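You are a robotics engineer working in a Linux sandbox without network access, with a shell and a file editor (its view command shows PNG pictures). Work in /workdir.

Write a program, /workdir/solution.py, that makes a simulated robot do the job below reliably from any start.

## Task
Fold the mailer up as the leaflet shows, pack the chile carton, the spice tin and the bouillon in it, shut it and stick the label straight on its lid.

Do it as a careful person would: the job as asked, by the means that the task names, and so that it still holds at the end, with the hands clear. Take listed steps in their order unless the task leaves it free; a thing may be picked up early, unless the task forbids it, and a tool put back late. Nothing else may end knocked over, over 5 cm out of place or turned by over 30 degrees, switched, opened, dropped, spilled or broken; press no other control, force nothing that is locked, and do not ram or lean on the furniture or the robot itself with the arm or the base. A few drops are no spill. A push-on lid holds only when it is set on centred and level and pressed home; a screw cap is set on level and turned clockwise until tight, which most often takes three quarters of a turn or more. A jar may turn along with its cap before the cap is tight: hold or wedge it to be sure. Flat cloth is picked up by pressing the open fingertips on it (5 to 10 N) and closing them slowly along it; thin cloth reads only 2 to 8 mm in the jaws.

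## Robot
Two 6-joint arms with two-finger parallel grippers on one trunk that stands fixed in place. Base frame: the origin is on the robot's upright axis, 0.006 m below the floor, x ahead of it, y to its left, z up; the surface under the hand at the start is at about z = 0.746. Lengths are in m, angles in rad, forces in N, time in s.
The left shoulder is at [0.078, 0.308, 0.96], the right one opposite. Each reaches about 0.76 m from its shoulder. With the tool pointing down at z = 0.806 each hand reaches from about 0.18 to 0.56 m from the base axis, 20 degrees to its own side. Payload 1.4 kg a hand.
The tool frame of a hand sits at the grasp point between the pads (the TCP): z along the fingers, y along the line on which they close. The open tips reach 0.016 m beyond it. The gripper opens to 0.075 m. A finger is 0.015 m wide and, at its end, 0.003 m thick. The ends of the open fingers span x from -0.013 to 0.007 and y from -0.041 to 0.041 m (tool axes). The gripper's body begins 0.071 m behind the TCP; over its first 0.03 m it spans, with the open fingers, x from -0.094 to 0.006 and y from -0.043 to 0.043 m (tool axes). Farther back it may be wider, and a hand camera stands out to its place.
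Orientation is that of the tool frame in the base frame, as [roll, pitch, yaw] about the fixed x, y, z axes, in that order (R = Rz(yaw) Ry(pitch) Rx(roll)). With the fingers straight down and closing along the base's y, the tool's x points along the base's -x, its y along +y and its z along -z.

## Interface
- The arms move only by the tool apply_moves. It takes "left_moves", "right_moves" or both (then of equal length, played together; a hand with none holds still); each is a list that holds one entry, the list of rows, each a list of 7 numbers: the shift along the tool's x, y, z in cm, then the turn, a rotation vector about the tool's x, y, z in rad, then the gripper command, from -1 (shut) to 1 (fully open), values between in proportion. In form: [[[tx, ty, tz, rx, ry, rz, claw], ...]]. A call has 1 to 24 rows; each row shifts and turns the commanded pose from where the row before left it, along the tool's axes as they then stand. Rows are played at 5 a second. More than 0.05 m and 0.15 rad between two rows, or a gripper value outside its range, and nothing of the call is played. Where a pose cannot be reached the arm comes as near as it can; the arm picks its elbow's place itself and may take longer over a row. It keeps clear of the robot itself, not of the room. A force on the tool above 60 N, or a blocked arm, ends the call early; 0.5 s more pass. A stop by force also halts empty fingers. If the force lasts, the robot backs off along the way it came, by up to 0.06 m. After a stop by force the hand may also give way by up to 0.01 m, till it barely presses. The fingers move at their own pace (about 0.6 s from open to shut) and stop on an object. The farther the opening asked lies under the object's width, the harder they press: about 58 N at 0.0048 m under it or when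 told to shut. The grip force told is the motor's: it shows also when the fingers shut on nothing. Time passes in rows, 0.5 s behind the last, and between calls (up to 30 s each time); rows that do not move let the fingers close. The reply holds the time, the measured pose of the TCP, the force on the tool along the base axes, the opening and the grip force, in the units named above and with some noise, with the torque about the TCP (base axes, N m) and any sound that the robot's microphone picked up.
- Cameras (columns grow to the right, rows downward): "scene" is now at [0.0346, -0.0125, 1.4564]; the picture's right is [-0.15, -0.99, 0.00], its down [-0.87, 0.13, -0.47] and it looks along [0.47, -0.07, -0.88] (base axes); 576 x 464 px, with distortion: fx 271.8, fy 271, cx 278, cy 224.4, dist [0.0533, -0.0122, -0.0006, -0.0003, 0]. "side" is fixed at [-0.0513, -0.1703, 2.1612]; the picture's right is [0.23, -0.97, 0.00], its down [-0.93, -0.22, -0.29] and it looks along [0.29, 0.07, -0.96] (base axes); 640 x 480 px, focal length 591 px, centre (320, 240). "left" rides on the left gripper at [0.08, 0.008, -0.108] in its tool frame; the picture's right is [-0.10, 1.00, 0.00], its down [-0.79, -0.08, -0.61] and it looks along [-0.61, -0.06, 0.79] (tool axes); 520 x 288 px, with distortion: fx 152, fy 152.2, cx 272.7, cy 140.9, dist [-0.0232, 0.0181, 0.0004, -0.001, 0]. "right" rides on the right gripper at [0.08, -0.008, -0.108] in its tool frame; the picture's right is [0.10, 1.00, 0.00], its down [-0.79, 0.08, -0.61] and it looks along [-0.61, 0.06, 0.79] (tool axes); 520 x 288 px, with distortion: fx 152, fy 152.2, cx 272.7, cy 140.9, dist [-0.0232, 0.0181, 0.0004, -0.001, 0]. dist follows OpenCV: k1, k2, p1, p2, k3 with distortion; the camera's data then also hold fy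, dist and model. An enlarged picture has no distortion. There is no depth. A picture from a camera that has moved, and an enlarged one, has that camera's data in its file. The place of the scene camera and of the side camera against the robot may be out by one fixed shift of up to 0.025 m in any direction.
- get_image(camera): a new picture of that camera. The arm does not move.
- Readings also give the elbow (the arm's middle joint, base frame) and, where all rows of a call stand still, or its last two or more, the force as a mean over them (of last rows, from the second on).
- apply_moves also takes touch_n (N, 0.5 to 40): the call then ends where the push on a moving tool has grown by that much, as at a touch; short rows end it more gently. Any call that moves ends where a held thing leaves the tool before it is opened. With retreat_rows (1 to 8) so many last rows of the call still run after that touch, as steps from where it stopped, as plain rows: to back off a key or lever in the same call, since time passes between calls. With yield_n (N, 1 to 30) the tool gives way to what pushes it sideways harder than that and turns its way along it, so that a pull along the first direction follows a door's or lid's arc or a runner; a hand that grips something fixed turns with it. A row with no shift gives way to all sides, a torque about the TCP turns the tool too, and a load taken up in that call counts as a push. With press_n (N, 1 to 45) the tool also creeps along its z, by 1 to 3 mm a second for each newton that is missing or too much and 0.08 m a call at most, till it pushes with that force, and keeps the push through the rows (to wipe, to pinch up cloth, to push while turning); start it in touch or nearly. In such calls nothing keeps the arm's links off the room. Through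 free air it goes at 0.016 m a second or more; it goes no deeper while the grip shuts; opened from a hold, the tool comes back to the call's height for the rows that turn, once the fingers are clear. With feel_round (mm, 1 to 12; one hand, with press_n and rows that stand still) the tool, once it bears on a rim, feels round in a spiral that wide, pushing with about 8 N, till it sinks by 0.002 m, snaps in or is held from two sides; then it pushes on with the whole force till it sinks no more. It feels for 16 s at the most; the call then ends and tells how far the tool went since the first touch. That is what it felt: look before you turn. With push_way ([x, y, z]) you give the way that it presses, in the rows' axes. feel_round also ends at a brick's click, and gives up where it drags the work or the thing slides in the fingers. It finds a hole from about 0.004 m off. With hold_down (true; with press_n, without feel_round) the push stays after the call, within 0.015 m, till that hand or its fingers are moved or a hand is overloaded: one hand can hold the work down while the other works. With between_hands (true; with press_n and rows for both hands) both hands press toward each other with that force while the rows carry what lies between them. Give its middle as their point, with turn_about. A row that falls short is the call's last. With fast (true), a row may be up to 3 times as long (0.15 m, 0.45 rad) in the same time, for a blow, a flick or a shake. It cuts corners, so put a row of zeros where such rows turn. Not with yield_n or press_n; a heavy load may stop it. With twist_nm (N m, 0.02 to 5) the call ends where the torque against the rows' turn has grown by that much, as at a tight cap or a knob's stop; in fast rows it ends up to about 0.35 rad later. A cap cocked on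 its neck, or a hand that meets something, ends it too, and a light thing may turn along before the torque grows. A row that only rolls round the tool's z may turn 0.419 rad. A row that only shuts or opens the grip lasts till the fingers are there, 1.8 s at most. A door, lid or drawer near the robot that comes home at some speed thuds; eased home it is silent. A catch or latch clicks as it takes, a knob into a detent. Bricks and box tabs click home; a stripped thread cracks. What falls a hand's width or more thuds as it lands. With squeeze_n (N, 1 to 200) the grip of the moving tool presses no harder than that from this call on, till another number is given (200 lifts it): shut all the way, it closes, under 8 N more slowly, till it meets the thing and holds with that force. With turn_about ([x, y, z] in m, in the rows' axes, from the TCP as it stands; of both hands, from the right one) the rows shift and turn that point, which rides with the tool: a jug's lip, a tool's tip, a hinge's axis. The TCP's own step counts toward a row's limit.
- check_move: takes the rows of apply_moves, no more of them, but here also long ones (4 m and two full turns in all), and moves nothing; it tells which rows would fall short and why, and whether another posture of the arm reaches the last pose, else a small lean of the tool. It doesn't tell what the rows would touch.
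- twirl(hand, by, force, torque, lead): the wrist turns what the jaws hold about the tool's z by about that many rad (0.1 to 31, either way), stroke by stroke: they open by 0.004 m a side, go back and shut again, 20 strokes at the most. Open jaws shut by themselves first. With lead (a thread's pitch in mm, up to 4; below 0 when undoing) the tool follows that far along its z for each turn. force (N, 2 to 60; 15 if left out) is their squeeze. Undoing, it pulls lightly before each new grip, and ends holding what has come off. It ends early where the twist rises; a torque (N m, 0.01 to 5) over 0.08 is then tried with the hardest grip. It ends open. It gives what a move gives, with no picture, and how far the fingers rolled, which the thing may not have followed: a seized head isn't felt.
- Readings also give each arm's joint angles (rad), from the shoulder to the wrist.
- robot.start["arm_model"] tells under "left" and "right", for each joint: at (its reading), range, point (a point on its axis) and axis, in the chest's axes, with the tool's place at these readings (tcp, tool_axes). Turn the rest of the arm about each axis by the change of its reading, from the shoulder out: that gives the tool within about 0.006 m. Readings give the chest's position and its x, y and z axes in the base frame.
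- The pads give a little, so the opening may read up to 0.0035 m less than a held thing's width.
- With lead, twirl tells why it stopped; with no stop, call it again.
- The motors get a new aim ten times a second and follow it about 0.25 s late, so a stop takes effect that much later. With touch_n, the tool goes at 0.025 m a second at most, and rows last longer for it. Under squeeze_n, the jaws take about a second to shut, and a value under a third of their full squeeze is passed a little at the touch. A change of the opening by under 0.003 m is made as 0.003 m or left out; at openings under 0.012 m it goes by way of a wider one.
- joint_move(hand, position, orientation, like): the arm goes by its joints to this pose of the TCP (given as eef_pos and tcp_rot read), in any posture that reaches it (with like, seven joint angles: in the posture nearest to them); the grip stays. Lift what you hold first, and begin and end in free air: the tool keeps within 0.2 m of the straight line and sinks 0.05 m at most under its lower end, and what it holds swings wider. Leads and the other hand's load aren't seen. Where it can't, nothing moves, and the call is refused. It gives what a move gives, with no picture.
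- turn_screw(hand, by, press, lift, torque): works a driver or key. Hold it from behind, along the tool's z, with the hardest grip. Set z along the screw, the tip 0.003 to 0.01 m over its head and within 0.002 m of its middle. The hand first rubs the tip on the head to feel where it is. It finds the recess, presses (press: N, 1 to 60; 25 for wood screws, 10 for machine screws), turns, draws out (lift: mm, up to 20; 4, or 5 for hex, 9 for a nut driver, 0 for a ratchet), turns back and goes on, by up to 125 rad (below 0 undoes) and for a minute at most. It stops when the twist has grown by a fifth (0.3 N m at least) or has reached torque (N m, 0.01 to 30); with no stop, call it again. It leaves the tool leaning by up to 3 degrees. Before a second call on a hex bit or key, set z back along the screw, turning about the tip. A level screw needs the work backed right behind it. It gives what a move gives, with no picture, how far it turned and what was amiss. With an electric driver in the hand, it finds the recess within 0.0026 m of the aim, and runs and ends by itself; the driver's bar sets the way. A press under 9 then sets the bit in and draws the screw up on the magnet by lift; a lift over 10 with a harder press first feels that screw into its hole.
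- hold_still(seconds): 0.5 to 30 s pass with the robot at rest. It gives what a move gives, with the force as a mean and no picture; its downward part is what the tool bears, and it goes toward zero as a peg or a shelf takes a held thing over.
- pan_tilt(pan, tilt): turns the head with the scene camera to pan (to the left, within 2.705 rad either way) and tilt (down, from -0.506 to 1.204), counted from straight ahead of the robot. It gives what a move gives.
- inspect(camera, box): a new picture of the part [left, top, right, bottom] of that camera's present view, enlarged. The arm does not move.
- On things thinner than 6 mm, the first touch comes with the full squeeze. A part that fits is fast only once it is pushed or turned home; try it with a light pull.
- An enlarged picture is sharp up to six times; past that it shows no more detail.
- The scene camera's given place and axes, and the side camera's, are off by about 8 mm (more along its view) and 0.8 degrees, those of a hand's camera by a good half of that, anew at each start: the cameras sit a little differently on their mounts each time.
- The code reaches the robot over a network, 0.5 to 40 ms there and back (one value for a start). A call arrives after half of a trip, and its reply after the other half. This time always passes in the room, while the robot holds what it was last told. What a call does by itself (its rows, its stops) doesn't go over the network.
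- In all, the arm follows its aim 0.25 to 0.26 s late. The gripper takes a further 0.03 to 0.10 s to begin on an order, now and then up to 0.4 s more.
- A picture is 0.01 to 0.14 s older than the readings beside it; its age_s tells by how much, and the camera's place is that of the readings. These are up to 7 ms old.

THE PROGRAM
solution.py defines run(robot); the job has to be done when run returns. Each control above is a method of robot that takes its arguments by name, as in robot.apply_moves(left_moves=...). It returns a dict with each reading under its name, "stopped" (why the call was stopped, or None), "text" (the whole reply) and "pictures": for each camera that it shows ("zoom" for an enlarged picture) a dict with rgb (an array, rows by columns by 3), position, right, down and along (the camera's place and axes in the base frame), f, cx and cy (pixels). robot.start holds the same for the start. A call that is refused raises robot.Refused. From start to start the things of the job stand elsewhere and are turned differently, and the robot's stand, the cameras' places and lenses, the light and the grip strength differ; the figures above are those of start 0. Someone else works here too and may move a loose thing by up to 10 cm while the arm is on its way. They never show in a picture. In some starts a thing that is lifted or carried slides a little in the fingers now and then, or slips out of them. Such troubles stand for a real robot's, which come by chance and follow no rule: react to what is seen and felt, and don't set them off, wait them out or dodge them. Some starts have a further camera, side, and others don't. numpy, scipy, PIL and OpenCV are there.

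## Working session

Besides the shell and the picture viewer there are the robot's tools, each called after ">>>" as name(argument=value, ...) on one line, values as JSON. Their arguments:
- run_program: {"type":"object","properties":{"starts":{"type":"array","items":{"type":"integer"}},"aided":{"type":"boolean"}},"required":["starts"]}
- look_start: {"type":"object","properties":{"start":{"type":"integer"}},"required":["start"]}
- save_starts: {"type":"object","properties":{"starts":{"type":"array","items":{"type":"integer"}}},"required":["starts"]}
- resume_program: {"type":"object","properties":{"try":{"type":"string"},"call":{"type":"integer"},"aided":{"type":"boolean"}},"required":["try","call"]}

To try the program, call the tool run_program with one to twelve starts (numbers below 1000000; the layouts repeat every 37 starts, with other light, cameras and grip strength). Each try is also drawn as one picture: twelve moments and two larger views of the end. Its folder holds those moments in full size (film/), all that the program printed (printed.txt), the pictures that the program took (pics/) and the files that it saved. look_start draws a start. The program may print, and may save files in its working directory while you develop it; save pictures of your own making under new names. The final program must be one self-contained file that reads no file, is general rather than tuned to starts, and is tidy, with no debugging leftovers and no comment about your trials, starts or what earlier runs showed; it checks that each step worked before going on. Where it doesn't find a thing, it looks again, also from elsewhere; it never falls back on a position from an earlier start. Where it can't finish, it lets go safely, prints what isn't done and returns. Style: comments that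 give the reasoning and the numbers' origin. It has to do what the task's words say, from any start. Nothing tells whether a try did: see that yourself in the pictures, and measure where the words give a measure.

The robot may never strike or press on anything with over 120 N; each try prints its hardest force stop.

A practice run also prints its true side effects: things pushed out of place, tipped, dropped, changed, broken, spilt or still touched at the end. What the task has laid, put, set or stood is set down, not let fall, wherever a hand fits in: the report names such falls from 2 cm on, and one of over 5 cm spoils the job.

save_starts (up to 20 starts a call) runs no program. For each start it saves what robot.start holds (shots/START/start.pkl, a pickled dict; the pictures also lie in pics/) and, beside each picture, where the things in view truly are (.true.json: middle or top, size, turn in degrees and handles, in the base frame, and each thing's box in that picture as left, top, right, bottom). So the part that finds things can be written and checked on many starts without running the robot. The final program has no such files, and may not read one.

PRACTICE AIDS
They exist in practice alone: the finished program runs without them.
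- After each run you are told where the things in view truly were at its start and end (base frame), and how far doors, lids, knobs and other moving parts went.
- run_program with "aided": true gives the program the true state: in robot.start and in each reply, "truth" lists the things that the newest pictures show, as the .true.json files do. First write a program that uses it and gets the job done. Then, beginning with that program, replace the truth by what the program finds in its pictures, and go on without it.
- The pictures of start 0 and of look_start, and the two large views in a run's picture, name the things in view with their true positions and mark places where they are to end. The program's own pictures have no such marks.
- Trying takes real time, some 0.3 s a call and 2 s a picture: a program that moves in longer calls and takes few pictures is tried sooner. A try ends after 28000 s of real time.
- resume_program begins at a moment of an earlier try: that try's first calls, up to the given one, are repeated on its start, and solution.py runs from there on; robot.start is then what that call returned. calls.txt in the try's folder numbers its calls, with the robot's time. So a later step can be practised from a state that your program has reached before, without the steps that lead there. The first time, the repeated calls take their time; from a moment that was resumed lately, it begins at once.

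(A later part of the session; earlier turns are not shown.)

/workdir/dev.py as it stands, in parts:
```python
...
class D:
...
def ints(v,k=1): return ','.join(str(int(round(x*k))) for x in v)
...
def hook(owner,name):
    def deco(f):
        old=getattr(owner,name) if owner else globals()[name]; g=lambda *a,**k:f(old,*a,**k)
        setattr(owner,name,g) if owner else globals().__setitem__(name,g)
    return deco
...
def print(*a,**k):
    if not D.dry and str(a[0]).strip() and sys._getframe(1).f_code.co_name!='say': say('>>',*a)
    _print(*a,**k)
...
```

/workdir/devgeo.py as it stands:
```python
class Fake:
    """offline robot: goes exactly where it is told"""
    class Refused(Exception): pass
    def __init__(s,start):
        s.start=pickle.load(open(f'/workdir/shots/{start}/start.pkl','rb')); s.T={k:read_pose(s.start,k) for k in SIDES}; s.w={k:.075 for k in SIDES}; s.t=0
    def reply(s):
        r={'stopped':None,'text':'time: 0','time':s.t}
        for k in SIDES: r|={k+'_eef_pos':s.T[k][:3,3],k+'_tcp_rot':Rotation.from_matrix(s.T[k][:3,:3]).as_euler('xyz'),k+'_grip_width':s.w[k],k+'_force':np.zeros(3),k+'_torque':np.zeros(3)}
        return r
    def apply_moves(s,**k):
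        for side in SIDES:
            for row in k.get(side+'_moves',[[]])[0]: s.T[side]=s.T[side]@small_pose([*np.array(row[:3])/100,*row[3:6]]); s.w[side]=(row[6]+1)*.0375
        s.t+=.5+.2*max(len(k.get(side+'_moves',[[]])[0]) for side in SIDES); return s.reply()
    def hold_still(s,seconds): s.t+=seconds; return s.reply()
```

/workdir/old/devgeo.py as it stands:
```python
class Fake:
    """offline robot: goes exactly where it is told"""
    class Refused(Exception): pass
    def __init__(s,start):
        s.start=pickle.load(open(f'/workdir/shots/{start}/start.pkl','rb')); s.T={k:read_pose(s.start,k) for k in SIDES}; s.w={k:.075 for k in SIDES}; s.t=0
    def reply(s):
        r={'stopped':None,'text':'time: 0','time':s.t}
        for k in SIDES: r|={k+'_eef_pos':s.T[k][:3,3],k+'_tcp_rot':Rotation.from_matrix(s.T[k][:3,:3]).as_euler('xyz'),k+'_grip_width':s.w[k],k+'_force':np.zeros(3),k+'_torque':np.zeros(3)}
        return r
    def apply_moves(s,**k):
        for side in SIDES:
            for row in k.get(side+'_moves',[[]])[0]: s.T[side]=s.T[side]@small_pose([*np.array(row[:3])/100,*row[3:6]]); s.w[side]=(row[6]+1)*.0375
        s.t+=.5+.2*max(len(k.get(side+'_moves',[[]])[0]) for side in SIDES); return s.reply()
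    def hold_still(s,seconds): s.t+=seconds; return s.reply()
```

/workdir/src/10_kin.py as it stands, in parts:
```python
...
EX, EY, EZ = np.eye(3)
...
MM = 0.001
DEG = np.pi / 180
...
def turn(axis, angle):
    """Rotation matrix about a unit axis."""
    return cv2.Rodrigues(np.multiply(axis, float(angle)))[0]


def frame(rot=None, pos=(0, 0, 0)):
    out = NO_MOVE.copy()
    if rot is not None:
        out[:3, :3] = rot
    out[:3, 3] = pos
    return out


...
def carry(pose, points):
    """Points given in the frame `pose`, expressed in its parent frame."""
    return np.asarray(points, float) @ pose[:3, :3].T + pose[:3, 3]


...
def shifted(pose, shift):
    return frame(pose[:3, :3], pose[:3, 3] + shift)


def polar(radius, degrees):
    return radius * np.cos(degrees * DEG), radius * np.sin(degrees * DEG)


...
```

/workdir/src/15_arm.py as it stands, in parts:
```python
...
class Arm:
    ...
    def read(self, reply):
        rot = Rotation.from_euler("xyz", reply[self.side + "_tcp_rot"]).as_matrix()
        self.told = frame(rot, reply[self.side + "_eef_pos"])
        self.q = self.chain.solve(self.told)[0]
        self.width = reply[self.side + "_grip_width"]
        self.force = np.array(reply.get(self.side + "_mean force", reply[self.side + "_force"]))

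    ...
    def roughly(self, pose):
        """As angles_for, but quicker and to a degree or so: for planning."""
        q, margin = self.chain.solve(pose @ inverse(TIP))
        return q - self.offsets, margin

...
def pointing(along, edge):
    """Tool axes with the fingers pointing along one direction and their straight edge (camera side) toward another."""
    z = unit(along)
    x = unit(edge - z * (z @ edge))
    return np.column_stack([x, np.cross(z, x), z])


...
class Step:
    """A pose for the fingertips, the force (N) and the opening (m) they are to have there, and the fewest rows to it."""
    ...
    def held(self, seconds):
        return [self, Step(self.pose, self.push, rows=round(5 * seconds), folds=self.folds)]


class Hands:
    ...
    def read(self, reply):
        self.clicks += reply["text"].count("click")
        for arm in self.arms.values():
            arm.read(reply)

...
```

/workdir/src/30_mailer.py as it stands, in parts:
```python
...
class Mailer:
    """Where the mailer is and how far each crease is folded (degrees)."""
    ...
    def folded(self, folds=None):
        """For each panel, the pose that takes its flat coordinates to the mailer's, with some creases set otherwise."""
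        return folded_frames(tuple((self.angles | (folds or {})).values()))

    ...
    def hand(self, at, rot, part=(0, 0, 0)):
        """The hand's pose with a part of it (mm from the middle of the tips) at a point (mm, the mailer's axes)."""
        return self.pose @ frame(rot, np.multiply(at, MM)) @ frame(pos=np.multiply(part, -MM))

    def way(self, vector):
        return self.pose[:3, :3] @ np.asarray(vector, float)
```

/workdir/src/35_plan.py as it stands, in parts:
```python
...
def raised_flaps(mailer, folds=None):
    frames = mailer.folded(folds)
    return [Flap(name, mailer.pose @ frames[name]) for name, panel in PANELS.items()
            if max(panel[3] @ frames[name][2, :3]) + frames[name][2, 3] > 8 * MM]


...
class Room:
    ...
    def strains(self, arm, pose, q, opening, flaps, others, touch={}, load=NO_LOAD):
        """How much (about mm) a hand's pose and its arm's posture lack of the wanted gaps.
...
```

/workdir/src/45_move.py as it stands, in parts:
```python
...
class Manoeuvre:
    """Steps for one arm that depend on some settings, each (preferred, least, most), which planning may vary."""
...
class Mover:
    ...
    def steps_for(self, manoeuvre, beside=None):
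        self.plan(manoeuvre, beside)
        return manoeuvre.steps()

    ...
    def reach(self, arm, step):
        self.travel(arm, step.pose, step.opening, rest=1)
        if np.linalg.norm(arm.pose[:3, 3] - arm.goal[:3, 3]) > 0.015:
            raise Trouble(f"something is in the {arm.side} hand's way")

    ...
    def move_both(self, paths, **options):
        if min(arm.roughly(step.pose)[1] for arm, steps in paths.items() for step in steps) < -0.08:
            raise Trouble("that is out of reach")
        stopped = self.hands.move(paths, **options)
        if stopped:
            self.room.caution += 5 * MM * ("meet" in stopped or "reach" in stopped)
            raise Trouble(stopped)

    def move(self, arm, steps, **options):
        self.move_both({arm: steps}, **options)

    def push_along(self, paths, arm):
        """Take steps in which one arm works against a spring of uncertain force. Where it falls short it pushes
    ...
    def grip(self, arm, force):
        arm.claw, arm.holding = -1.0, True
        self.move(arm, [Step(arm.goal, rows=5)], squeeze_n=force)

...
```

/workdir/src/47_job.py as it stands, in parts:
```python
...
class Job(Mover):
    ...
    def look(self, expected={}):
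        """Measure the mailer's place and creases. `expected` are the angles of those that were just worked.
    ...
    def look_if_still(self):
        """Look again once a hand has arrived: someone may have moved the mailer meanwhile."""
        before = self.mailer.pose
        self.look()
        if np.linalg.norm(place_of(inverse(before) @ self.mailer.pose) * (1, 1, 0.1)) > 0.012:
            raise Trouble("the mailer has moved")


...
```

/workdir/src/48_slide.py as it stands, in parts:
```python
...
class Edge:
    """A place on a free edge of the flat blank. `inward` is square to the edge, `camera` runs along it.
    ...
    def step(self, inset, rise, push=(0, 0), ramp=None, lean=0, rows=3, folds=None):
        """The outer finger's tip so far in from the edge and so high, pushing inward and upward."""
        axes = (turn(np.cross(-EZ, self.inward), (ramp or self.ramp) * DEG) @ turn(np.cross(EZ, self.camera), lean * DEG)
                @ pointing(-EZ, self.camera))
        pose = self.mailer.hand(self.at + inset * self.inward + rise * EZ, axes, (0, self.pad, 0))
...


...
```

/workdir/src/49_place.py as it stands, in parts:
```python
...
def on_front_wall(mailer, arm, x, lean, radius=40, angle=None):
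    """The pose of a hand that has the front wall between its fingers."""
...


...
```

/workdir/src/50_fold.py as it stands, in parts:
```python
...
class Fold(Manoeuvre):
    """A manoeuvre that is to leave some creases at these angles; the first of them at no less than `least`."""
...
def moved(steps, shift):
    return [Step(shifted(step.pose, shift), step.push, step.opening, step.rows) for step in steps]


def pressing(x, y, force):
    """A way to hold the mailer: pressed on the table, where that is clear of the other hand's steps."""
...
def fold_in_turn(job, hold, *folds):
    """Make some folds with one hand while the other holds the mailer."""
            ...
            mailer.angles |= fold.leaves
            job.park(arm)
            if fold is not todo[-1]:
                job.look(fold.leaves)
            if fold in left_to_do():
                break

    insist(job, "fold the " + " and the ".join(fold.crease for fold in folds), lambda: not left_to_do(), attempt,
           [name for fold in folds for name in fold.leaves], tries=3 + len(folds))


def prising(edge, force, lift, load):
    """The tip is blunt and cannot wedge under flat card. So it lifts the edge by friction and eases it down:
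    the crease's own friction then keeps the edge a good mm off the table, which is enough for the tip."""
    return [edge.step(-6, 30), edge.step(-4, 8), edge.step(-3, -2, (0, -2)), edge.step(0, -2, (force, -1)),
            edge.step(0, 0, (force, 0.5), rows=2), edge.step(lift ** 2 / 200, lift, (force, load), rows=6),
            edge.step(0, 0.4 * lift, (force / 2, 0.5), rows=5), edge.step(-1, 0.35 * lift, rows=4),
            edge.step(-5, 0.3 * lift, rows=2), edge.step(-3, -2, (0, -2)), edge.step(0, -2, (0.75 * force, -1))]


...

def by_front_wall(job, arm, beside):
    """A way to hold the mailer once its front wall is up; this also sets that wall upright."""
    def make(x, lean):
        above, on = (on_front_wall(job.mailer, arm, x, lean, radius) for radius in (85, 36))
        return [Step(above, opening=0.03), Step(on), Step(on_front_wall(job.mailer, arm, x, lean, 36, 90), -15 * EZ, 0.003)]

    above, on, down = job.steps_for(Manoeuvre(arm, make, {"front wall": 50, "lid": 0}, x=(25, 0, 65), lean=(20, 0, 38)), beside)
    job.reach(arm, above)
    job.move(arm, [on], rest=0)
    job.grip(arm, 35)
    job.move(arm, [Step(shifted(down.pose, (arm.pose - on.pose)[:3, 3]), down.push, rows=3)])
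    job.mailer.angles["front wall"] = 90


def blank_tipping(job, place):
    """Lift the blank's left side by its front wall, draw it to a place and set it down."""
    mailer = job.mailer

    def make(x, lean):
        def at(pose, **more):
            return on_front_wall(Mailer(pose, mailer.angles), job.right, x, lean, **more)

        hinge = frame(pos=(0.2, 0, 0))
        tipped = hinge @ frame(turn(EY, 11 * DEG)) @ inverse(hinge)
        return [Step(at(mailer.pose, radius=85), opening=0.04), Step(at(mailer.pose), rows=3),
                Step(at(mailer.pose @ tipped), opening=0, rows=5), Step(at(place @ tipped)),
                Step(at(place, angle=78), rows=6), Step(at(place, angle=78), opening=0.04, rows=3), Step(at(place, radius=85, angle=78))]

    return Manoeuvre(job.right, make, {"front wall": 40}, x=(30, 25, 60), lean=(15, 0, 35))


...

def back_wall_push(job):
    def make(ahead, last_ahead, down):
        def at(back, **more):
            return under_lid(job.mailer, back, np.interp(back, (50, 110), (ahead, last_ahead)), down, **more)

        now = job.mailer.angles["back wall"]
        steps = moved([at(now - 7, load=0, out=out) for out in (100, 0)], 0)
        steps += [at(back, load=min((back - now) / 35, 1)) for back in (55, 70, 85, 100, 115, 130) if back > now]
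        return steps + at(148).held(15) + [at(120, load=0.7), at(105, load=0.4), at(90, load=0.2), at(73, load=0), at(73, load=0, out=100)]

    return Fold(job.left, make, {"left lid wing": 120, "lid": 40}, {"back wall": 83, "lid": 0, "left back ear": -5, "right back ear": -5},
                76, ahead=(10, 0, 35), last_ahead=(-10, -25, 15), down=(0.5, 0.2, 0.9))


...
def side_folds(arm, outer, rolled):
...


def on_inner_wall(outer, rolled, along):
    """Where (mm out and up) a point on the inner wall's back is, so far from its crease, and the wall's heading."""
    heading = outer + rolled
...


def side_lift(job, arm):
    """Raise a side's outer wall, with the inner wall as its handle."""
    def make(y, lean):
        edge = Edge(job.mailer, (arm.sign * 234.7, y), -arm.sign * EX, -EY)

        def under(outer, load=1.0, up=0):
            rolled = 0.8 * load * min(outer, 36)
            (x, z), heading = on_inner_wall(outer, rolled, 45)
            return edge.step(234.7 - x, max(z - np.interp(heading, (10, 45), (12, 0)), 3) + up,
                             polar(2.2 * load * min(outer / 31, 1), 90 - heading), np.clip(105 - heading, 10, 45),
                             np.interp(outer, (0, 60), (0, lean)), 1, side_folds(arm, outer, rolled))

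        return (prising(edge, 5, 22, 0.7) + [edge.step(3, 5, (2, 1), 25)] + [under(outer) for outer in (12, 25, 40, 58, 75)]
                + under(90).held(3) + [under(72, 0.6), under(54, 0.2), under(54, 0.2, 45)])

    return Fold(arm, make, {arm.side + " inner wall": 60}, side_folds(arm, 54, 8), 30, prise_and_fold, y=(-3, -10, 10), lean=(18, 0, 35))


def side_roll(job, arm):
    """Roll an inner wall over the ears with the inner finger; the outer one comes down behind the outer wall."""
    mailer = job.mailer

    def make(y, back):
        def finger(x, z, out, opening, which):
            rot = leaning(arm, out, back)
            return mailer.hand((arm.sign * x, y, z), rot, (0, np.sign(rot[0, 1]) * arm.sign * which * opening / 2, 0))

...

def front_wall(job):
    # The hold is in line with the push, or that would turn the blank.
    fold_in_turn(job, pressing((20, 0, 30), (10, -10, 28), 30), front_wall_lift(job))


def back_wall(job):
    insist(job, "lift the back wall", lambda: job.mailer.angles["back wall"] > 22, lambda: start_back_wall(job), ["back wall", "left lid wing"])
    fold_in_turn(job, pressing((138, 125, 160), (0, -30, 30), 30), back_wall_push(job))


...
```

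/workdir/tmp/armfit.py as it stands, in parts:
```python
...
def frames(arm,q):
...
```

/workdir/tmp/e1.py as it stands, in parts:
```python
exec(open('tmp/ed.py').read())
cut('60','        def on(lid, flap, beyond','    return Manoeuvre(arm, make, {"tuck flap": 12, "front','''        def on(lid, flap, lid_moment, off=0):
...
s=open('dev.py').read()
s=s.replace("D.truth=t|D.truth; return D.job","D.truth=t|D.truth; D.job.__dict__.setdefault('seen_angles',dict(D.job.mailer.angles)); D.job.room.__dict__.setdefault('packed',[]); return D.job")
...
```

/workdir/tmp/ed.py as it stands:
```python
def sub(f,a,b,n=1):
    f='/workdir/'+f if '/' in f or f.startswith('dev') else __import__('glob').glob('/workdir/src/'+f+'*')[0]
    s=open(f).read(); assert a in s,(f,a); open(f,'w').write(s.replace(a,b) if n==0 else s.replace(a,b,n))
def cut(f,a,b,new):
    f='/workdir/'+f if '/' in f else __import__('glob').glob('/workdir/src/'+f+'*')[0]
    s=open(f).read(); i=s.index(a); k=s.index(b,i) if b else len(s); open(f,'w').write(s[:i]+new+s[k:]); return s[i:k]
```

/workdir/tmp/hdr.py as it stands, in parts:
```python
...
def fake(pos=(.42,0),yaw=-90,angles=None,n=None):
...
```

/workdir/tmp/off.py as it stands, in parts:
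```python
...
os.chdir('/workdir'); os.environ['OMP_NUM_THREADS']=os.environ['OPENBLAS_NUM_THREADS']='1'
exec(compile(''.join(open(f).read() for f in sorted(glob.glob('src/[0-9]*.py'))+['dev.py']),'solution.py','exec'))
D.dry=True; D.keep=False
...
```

```bash
cd /workdir && python3 - <<'E'
exec(open('tmp/ed.py').read())
cut('50','def prising(','def by_front_wall','''def prise(job, arm, edge, lift, tries):
    """The tip is blunt and cannot wedge under flat card. So it lifts the edge by friction, by `lift` mm, and eases off:
    the crease's own friction then keeps the edge a good mm off the table, which is enough for the tip.
    Tells how far the table and the edge were felt to be from where they were expected."""
    def go(*steps, rest=0):
        job.move(arm, moved(steps, felt), rest=rest)
        return (arm.pose - arm.goal)[:3, 3]

    felt, inward, rise = np.zeros(3), job.mailer.way(edge.inward), -1
    felt += (go(edge.step(-3 - tries, 8), edge.step(-2 - tries, -2, (0, -1)), rest=2) - 2 * MM) * EZ
    felt += np.clip(go(edge.step(0, rise, (3.5, 0)), rest=2) @ inward - MM, -4 * MM, 0) * inward
    top = arm.pose[2, 3] + lift * MM
    while rise < lift + 8 and (short := (top - arm.pose[2, 3]) / MM) > 0.5:      # the joints stick, so go by the readings
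        rise += max(short, 1.2)
        go(edge.step(0, rise, (3.5, 0), rows=2))
    go(edge.step(0, rise, rows=8), edge.step(-4.5, rise, rows=4), edge.step(-3.5, -2, (0, -1)), edge.step(0, -2, (5, -1)))
    return felt


def front_wall_lift(job, arm):
    def edge_at(x):
        return Edge(job.mailer, (arm.sign * x, -129.4), EY, arm.sign * EX, fork=38, ramp=9)

    def make(x, ramp, lean):
        def behind(angle, force=5.8, radius=None):
            # As the wall rises the tip also draws toward the crease, and so works its way under.
            run, rise = polar(radius or np.interp(angle, (0, 10, 60), (62, 61, 50)), angle)
            return edge_at(x).step(63 - run, rise, polar(force, np.interp(angle, (0, 25, 60, 150), (-5, 32, 25, -60))),
                                   np.interp(angle, (60, 100), (ramp, 10)), np.interp(angle, (25, 100), (0, lean)),
                                   folds={"front wall": angle})

        now = job.mailer.angles["front wall"]
        first = edge_at(x).step(-6, 30) if now < 5 else moved([behind(max(now - 20, 0), 0, 75)], 0.02 * EZ)[0]
        pushes = [behind(angle) for angle in (0, 10, 25, 40, 55, 70, 90, 110, 128) if angle > now - 25]
        # Past 145 degrees the ears would buckle.
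        return [first, *pushes, *behind(144).held(15), behind(115, 3), behind(90, 0), behind(57, 0)]

    def play(job, arm, steps):
        if job.mailer.angles["front wall"] < 5:
            steps = moved(steps, prise(job, arm, edge_at(fold.settings["x"]), (3.4, 2.7, 2)[fold.tries % 3], fold.tries))
            job.push_along({arm: steps[:4]}, arm)
            del steps[:4]
        job.move(arm, steps)

    fold = Fold(arm, make, {"front wall": 40}, {"front wall": 83, "left front ear": -5, "right front ear": -5}, 76, play,
                x=(26, 24, 40), ramp=(22, 12, 24), lean=(25, 0, 35))
    return fold


''')
cut('50','def blank_tipping','def back_wall_push','''TIPPED = frame(pos=0.2 * EX) @ frame(turn(EY, 13 * DEG)) @ frame(pos=-0.2 * EX)       # about the right edge


def blank_tipping(job, place):
    """Lift the blank's left side by its front wall, draw it to a place and set it down."""
    mailer = job.mailer

    def make(x, lean):
        def at(pose, **more):
            return on_front_wall(Mailer(pose, mailer.angles), job.right, x, lean, **more)

        return [Step(at(mailer.pose, radius=85), opening=0.04), Step(at(mailer.pose), rows=3),
                Step(at(mailer.pose @ TIPPED), opening=0, rows=5), Step(at(place @ TIPPED)),
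                Step(at(place), rows=6), Step(at(place), opening=0.04, rows=3), Step(at(place, radius=85))]

    return Manoeuvre(job.right, make, {"front wall": 40}, x=(30, 25, 60), lean=(15, 0, 35))


def on_lid(mailer, y, ahead, back=0, load=0, out=0, opening=0):
    """The left hand with the wing and the lid's edge between its fingers, at some angle of the back wall."""
    folds = {"back wall": back, "lid": 12 * load}
    lid = mailer.pose @ mailer.folded(folds)["lid"]
    pose = lid @ frame(pointing((*polar(1, ahead), 0), -EY), np.array([-80, y, 0]) * MM) @ frame(pos=-out * MM * EZ)
    return Step(pose, 2.4 * load * lid[:3, 2], opening, 3, folds)


def start_back_wall(job):
    """The back wall has no free edge, so it is raised by the lid. To let the left hand take that, the right one tips
    the blank up. The lid then stays a hand's half width up while the right hand changes over to the floor."""
    def taking(y, ahead):
        return [on_lid(mailer, y, ahead, out=out, opening=0.056) for out in (90, 0)]

    mailer, left, right = job.mailer, job.left, job.right
    making_room(job)
    tipping = job.steps_for(blank_tipping(job, job.work_place))
    job.reach(right, tipping[0])
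    job.look_if_still()
    job.move(right, tipping[1:2])
    job.grip(right, 30)
    job.steadying, lag = right, right.pose - right.goal
    try:
        job.move(right, tipping[2:4])
        mailer.pose = shifted(job.work_place @ TIPPED, (right.pose - right.goal - lag)[:3, 3])
        take = Manoeuvre(left, taking, {"left lid wing": 80, "lid": 80}, y=(205, 195, 225), ahead=(5, 0, 20))
        near, on = job.steps_for(take)
        job.reach(left, near)
        job.move(left, [on], rest=0)
        job.grip(left, 25)
    finally:
        mailer.pose = job.work_place
    level, *lifting = (on_lid(mailer, **take.settings, back=back, load=load)
                       for back, load in ((22, 0), (35, 1), (52, 1), (68, 1), (52, 0.5), (36, 0)))
    job.move_both({left: [level], right: tipping[4:5]})
    job.move(right, tipping[5:])
    right.holding = False
    pressing((0, -40, 50), (10, -15, 30), 22)(job, right, lifting)
    job.move(left, lifting + [on_lid(mailer, **take.settings, back=33, out=out, opening=0.04) for out in (0, 90)])
    left.holding = False
    mailer.angles |= {"back wall": 33}


def under_lid(mailer, back, ahead, down, load=1.0, out=0):
    """The left fingers under the lid, with the back wall at some angle. They are level, so as to spare the wing's weak crease."""
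    folds = {"back wall": back, "lid": load * np.interp(back, (0, 31, 70, 125), (0, 10, 10, 4)), "left lid wing": 25 * load * (back < 60)}
    lid = mailer.folded(folds)["lid"]
    x, depth = np.interp(back, (12, 25, 50), (-108, -80, -70)), np.interp(back, (12, 50), (10, 5))
    y = np.interp(back, (70, 125), (205, 135))      # at last by its crease, or it would bend down on the front wall
    at = carry(lid, np.array([x, y, -depth]) * MM) / MM
    push = mailer.way(350 / (y - 66.5) * load * min(1, back / 31) * lid[:3, 2])
    rot = pointing((*polar(1, ahead), -np.interp(back, (12, 25, 40, 80, 125), (0.3, 0.05, 0, 0.1, down))), -EY)
    return Step(mailer.hand(at - (*polar(out, ahead), 0), rot), push, 0, folds=folds)


''')
cut('50','def side_lift','def side_roll','''def side_lift(job, arm):
    """Raise a side's outer wall, with the inner wall as its handle."""
    def edge_at(y):
        return Edge(job.mailer, (arm.sign * 234.7, y), -arm.sign * EX, -EY)

    def make(y, lean):
        def under(outer, load=1.0, up=0):
            rolled = 0.8 * load * min(outer, 36)
            (x, z), heading = on_inner_wall(outer, rolled, 45)
            return edge.step(234.7 - x, max(z - np.interp(heading, (10, 45), (12, 0)), 3) + up,
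                             polar(2.2 * load * min(outer / 31, 1), 90 - heading), np.clip(105 - heading, 10, 45),
                             np.interp(outer, (0, 60), (0, lean)), 1, side_folds(arm, outer, rolled))

        edge = edge_at(y)
        return [edge.step(-6, 30), edge.step(0, -1, (3, -0.5)), edge.step(3, 5, (2, 1), 25), *map(under, (12, 25, 40, 58, 75)),
                *under(90).held(3), under(72, 0.6), under(54, 0.2), under(54, 0.2, 45)]

    def play(job, arm, steps):
        job.move(arm, moved(steps, prise(job, arm, edge_at(fold.settings["y"]), 4.5, fold.tries)))

    fold = Fold(arm, make, {arm.side + " inner wall": 60}, side_folds(arm, 54, 8), 30, play, y=(-3, -10, 10), lean=(18, 0, 35))
    return fold


''')
cut('50','def front_wall(job)','def back_wall(job)','''def front_wall(job):
    making_room(job)
    arm = job.left if job.mailer.pose[1, 3] > 0.02 else job.right
    # The hold is in line with the push, or that would turn the blank.
    fold_in_turn(job, pressing((arm.sign * 20, *sorted((0, arm.sign * 30))), (10, -10, 28), 28), front_wall_lift(job, arm))


''')
sub('50','tries=3 + len(folds))','tries=5 + len(folds))')
sub('35','''            if max(panel[3] @ frames[name][2, :3]) + frames[name][2, 3] > 8 * MM]''','''            if mailer.pose[2, 2] < 0.99 or max(panel[3] @ frames[name][2, :3]) + frames[name][2, 3] > 8 * MM]''')
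E
cat > tmp/t4.py <<'E'
exec(open('tmp/hdr.py').read())
@hook(Mover,'plan')
def _(old,s,m,beside=None):
    D.dry=False; D.quiet=True; c=old(s,m,beside); D.dry=True
    print('  ',m.arm.side[0],m.make.__qualname__[:16],ints(m.settings.values()),round(c,1),{k:round(v) for k,v in s.strains(m.arm,m.steps(),m.touch,beside).items() if v>1})
    return c
@hook(Mover,'move_both')
def _(old,s,paths,**k):
    for a,S in paths.items():
        if len(S)==7 and a is s.left: print('   lifting',{k:round(v) for k,v in s.strains(a,S,{"left lid wing": 80, "lid": 80}).items() if v>1},*[ints(a.roughly(x.pose)[0][3:],100) for x in S[:3]])
    old(s,paths,**k)
def making_room(j): j.work_place=j.mailer.pose
for pos,yaw in (((.40,.156),-90),((.41,.089),-94),((.43,.003),-88),((.41,-.044),-88),((.41,-.12),-88),((.41,0),-76)):
    print(pos,yaw); j=fake(pos,yaw); front_wall(j); start_back_wall(j)
E
python3 tmp/t4.py 2>&1 | cut -c1-200
```

```text
(0.4, 0.156) -90
   l front_wall_lift. 26,22,25 0 {}
   r pressing.<locals -4,28,42,-5,0 0 {}
   l front_wall_lift. 26,22,25 0 {}
Traceback (most recent call last):
  File "/workdir/tmp/t4.py", line 14, in <module>
    print(pos,yaw); j=fake(pos,yaw); front_wall(j); start_back_wall(j)
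                                     ~~~~~~~~~~^^^
  File "solution.py", line 2221, in front_wall
    for arm in (job.right, job.left):
  File "solution.py", line 1920, in fold_in_turn
    insist(job, "fold the " + " and the ".join(fold.crease for fold in folds), lambda: not left_to_do(), attempt,
    ~~~~~~^^^^^^^^^^^^^^^^^^^^^^^^^^^^^^^^^^^^^^^^^^^^^^^^^^^^^^^^^^^^^^^^^^^^^^^^^^^^^^^^^^^^^^^^^^^^^^^^^^^^^^^
  File "solution.py", line 1373, in insist
    act()
    ~~~^^
  File "solution.py", line 1912, in attempt
    fold.play(job, arm, steps)
    ~~~~~~~~~^^^^^^^^^^^^^^^^^
  File "solution.py", line 1964, in play
    return steps + behind(144, 50).held(15) + [behind(115, 50, 3), behind(90, 50, 0), behind(57, 50, 0)]
        ^^^^^^^^^^^^^^^^^^^^^^^^^^^^^^^^^^^^^
  File "solution.py", line 1249, in push_along
    self.mailer.angles |= step.folds
TypeError: 'NoneType' object is not iterable
```

```bash
cd /workdir && python3 - <<'E'
exec(open('tmp/ed.py').read())
sub('50','step.opening, step.rows) for step in steps]','step.opening, step.rows, step.folds) for step in steps]')
E
python3 tmp/t4.py 2>&1 | uniq | grep -v "front_wall_lift. 26,22,25 0\|blank_tipping.<l 30,15 0" | cut -c1-200
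```

```text
(0.4, 0.156) -90
   r pressing.<locals -4,28,42,-5,0 0 {}
   l start_back_wall. 195,20 6.1 {'reach': 4}
Traceback (most recent call last):
  File "/workdir/tmp/t4.py", line 14, in <module>
    print(pos,yaw); j=fake(pos,yaw); front_wall(j); start_back_wall(j)
                                                    ~~~~~~~~~~~~~~~^^^
  File "solution.py", line 2039, in start_back_wall
    job.reach(job.left, steps[0])
    ~~~~~~~~~^^^^^^^^^^^^^^^^^^^^
  File "solution.py", line 2584, in <lambda>
    if not D.dry and c>5: say('easiest',m.arm.side[0],m.make.__qualname__.split('.')[0],ints(m.settings.values()),*[f'{SHORT.get(k,k)}:{v:.0f}' for k,v in s.strains(m.arm,m.steps(),m.touch).items() if
                                                                               ^^^^^^^^^^^^^
  File "/workdir/tmp/t4.py", line 11, in _
    old(s,paths,**k)
    ~~~^^^^^^^^^^^^^
  File "solution.py", line 1226, in move_both
    raise Trouble("that is out of reach")
Trouble: that is out of reach
```

```bash
cd /workdir && sed -i "s/'solution.py','exec'/'<src>','exec'/" tmp/hdr.py tmp/off.py; cat > tmp/t3.py <<'E'
exec(open('tmp/hdr.py').read())
for pos,yaw in (((.40,.156),-90),((.42,.0),-88),((.41,-.12),-88)):
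    j=fake(pos,yaw); m=j.mailer; print(pos)
    for ah in (0,15,30,45):
        S=[on_lid(Mailer(m.pose@TIPPED,m.angles),200,ah,out=o) for o in (90,0)]+[on_lid(m,200,ah,b,l) for b,l in ((22,0),(52,1),(68,1))]
        print(' ',ah,*[ints(j.left.roughly(s.pose)[0][2:],100)+'/%d'%(100*j.left.roughly(s.pose)[1]) for s in S])
E
python3 tmp/t3.py
```

```text
(0.4, 0.156)
  0 24,219,39,-98/-512 24,190,29,-68/-375 24,-362,20,-195/-505 24,-350,23,-269/-196 24,-347,26,-297/-193
  15 24,169,24,-48/-152 56,81,23,22/8 24,-213,10,264/-177 24,-266,27,258/-112 55,-298,34,249/-144
  30 151,-5,24,54/21 146,-49,38,93/34 101,-180,32,186/-26 69,-252,47,209/-98 78,-281,54,209/-127
  45 201,-103,45,107/41 176,-102,63,118/51 135,-189,59,172/-35 92,-251,71,188/-97 81,-272,77,189/-117
(0.42, 0.0)
  0 24,148,23,-19/-253 24,82,25,43/-118 47,-66,9,119/-1 149,-104,10,45/6 178,-116,11,17/7
  15 123,-3,31,73/27 108,-28,43,100/39 92,-129,34,148/24 127,-200,31,130/-46 142,-230,29,123/-76
  30 178,-84,54,112/50 147,-78,69,121/65 121,-155,62,150/-1 121,-219,58,139/-65 125,-245,55,135/-91
  45 209,-128,86,127/25 171,-109,99,130/44 140,-173,93,150/-19 114,-227,87,138/-73 106,-248,83,135/-94
(0.41, -0.12)
  0 24,66,28,62/-44 24,29,38,95/-68 24,-54,29,119/-26 141,-99,33,45/29 170,-111,36,17/32
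  15 138,-49,49,108/45 100,-43,62,120/58 87,-114,56,136/40 136,-165,51,91/-11 155,-185,48,72/-30
  30 179,-98,79,126/55 137,-80,91,130/73 114,-142,85,140/11 125,-194,75,108/-40 132,-215,69,96/-61
  45 204,-129,116,134/24 158,-103,124,135/50 129,-160,118,141/-6 108,-207,102,113/-53 103,-224,94,104/-70
```

```bash
cd /workdir && python3 - <<'E'
exec(open('tmp/ed.py').read())
cut('50','def on_lid(','def under_lid','''def on_lower_finger(mailer, y, ahead, back=14, load=0, out=0):
    """The open left hand with the lid on its lower finger, at some angle of the back wall. That finger's inner face is level:
    the loose blank would slide off a finger's back."""
    folds = {"back wall": back, "lid": 10 * load}
    lid = mailer.folded(folds)["lid"]
    at = carry(lid, np.array([-70, y, -2]) * MM) / MM - (*polar(out, ahead), 0)
    rot = pointing((*polar(1, ahead), 0), (0, -1, (14 - back) / 200))
    return Step(mailer.hand(at, rot, (6, 37, 0)), mailer.way(2.5 * load * lid[:3, 2]), 0.074, 2, folds if load else None)


def start_back_wall(job):
    """The back wall has no free edge, so it is raised by the lid. To let a left finger in under that, past the weak
    crease of the wing, the right hand tips the blank up; then it changes over to holding the floor."""
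    def entering(y, ahead):
        return [on_lower_finger(flat, y, ahead, out=out) for out in (95, 0)]

    mailer, left, right = job.mailer, job.left, job.right
    making_room(job)
    tipping = job.steps_for(blank_tipping(job, job.work_place))
    job.reach(right, tipping[0])
    job.look_if_still()
    job.move(right, tipping[1:2])
    job.grip(right, 30)
    job.steadying, lag = right, right.pose - right.goal
    job.move(right, tipping[2:4])
    flat = Mailer(shifted(job.work_place, (right.pose - right.goal - lag)[:3, 3] * (1, 1, 0)))
    entry = Manoeuvre(left, entering, {"left lid wing": 90, "lid": 90}, y=(205, 195, 225), ahead=(10, 0, 35))
    try:
        mailer.pose = flat.pose @ TIPPED
        near, under = job.steps_for(entry)
        job.reach(left, near)
    finally:
        mailer.pose = flat.pose
    job.move(left, [under], rest=0)
    job.move(right, tipping[4:])
    right.holding, mailer.angles["back wall"] = False, 14
    lifting = ((25, 0.7), (38, 1), (52, 1), (64, 1), (64, 1), (48, 0.5), (24, 0), (20, 0, 95))
    pressing((0, -40, 50), (10, -15, 30), 22)(job, right, [on_lower_finger(mailer, *entry.settings.values(), *at) for at in lifting])
    job.look()
    job.move(left, [on_lower_finger(mailer, *entry.settings.values(), *at) for at in lifting])
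    mailer.angles["back wall"] = 33


''')
sub('50','Step(at(place), rows=6), Step(at(place), opening=0.04, rows=3), Step(at(place, radius=85))]','Step(at(place, angle=80), rows=6), Step(at(place, angle=80), opening=0.04, rows=3), Step(at(place, radius=85, angle=80))]')
E
sed -i 's/len(S)==7/len(S)==8/;s/"left lid wing": 80, "lid": 80/"left lid wing": 90, "lid": 90/;s/for x in S\[:3\]/for x in S[3:4]/' tmp/t4.py; python3 tmp/t4.py 2>&1 | uniq | grep -v "front_wall_lift. 26,22,25 0\|blank_tipping.<l 30,15 0" | cut -c1-200
```

```text
(0.4, 0.156) -90
   r pressing.<locals -4,28,42,-5,0 0 {}
   l start_back_wall. 225,23 38.1 {'left inner wall': 10, 'reach': 20, 'left back ear': 8}
   r pressing.<locals 0,10,30,25,0 0 {}
   lifting {'reach': 21} -116,15,131
(0.41, 0.089) -94
   r pressing.<locals -4,28,42,-5,0 0 {}
   l start_back_wall. 225,23 30.9 {'left inner wall': 17, 'reach': 6, 'left back ear': 8}
   r pressing.<locals 0,10,30,25,0 0 {}
   lifting {'reach': 7} -112,26,130
(0.43, 0.003) -88
   l pressing.<locals 2,24,42,-5,-6 0 {}
   l start_back_wall. 215,14 4.4 {'table': 2, 'left back ear': 2}
   r pressing.<locals 0,10,30,25,0 0 {}
   lifting {} -107,35,132
(0.41, -0.044) -88
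   l pressing.<locals 4,28,42,-5,0 0 {}
   l start_back_wall. 222,12 0 {}
   r pressing.<locals 0,10,30,25,0 0 {}
   lifting {} -108,42,132
(0.41, -0.12) -88
   l pressing.<locals 4,28,42,-5,0 0 {}
   l start_back_wall. 216,14 4.4 {'table': 2, 'left back ear': 2}
   r pressing.<locals 0,10,30,25,0 0 {}
   lifting {} -105,61,132
(0.41, 0) -76
   l pressing.<locals 4,28,42,-5,0 0 {}
   l start_back_wall. 222,10 0 {}
   r pressing.<locals 0,10,30,25,0 0 {}
   lifting {} -125,47,132
```

```bash
cd /workdir && wc -l src/*.py && cat exp/full.py && cat mk sm lq
```

```text
   131 src/10_kin.py
   239 src/15_arm.py
   142 src/20_see.py
   126 src/25_blank.py
    91 src/30_mailer.py
   174 src/35_plan.py
   184 src/40_eyes.py
   178 src/45_move.py
   197 src/47_job.py
    85 src/48_slide.py
   177 src/49_packs.py
   114 src/49_place.py
   409 src/50_fold.py
   141 src/60_lid.py
   115 src/65_label.py
    17 src/70_run.py
  2520 total
@hook(None,'label_offset')
def _(old,j):
    r=old(j); say('label offset',None if r is None else ints(r*(1000,1000,1/DEG))); return r
def run(robot):
    phases(begin(robot), *STAGES.values())
#!/bin/bash
cat src/[0-9]*.py dev.py "$@" > solution.py && python3 -c "import ast;ast.parse(open('solution.py').read())"; rm -f tmp/a.png tmp/b.png
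#!/bin/bash
# ./sm [run]: one summary paragraph for each start of the newest run
r=${1:-$(ls -d runs/* | tail -1 | sed 's/runs.//;s/_.*//')}
for d in runs/${r}_*; do echo "## $d: $(grep "^==\|^>>\|^FAIL\|^place\|^easiest\|strain\|^!!" $d/log.txt | sed 's/^== \([a-z_]*\) call \([0-9]*\).*/[\1 \2]/;s/While trying to //;s/the commanded pose is now the measured one//;s/travel strain/T/' | cut -c1-${W:-130} | uniq | tr '\n' ';' | cut -c1-${N:-1500})"; done
#!/bin/bash
# as lg, without empty travels and the packs
W=400 ./lg "$@" | sed 's/ \(CAR\|TIN\|BOU\)[-0-9,\/]*//g' | grep -v "travel |\s*$" | cut -c1-${W:-150}
```

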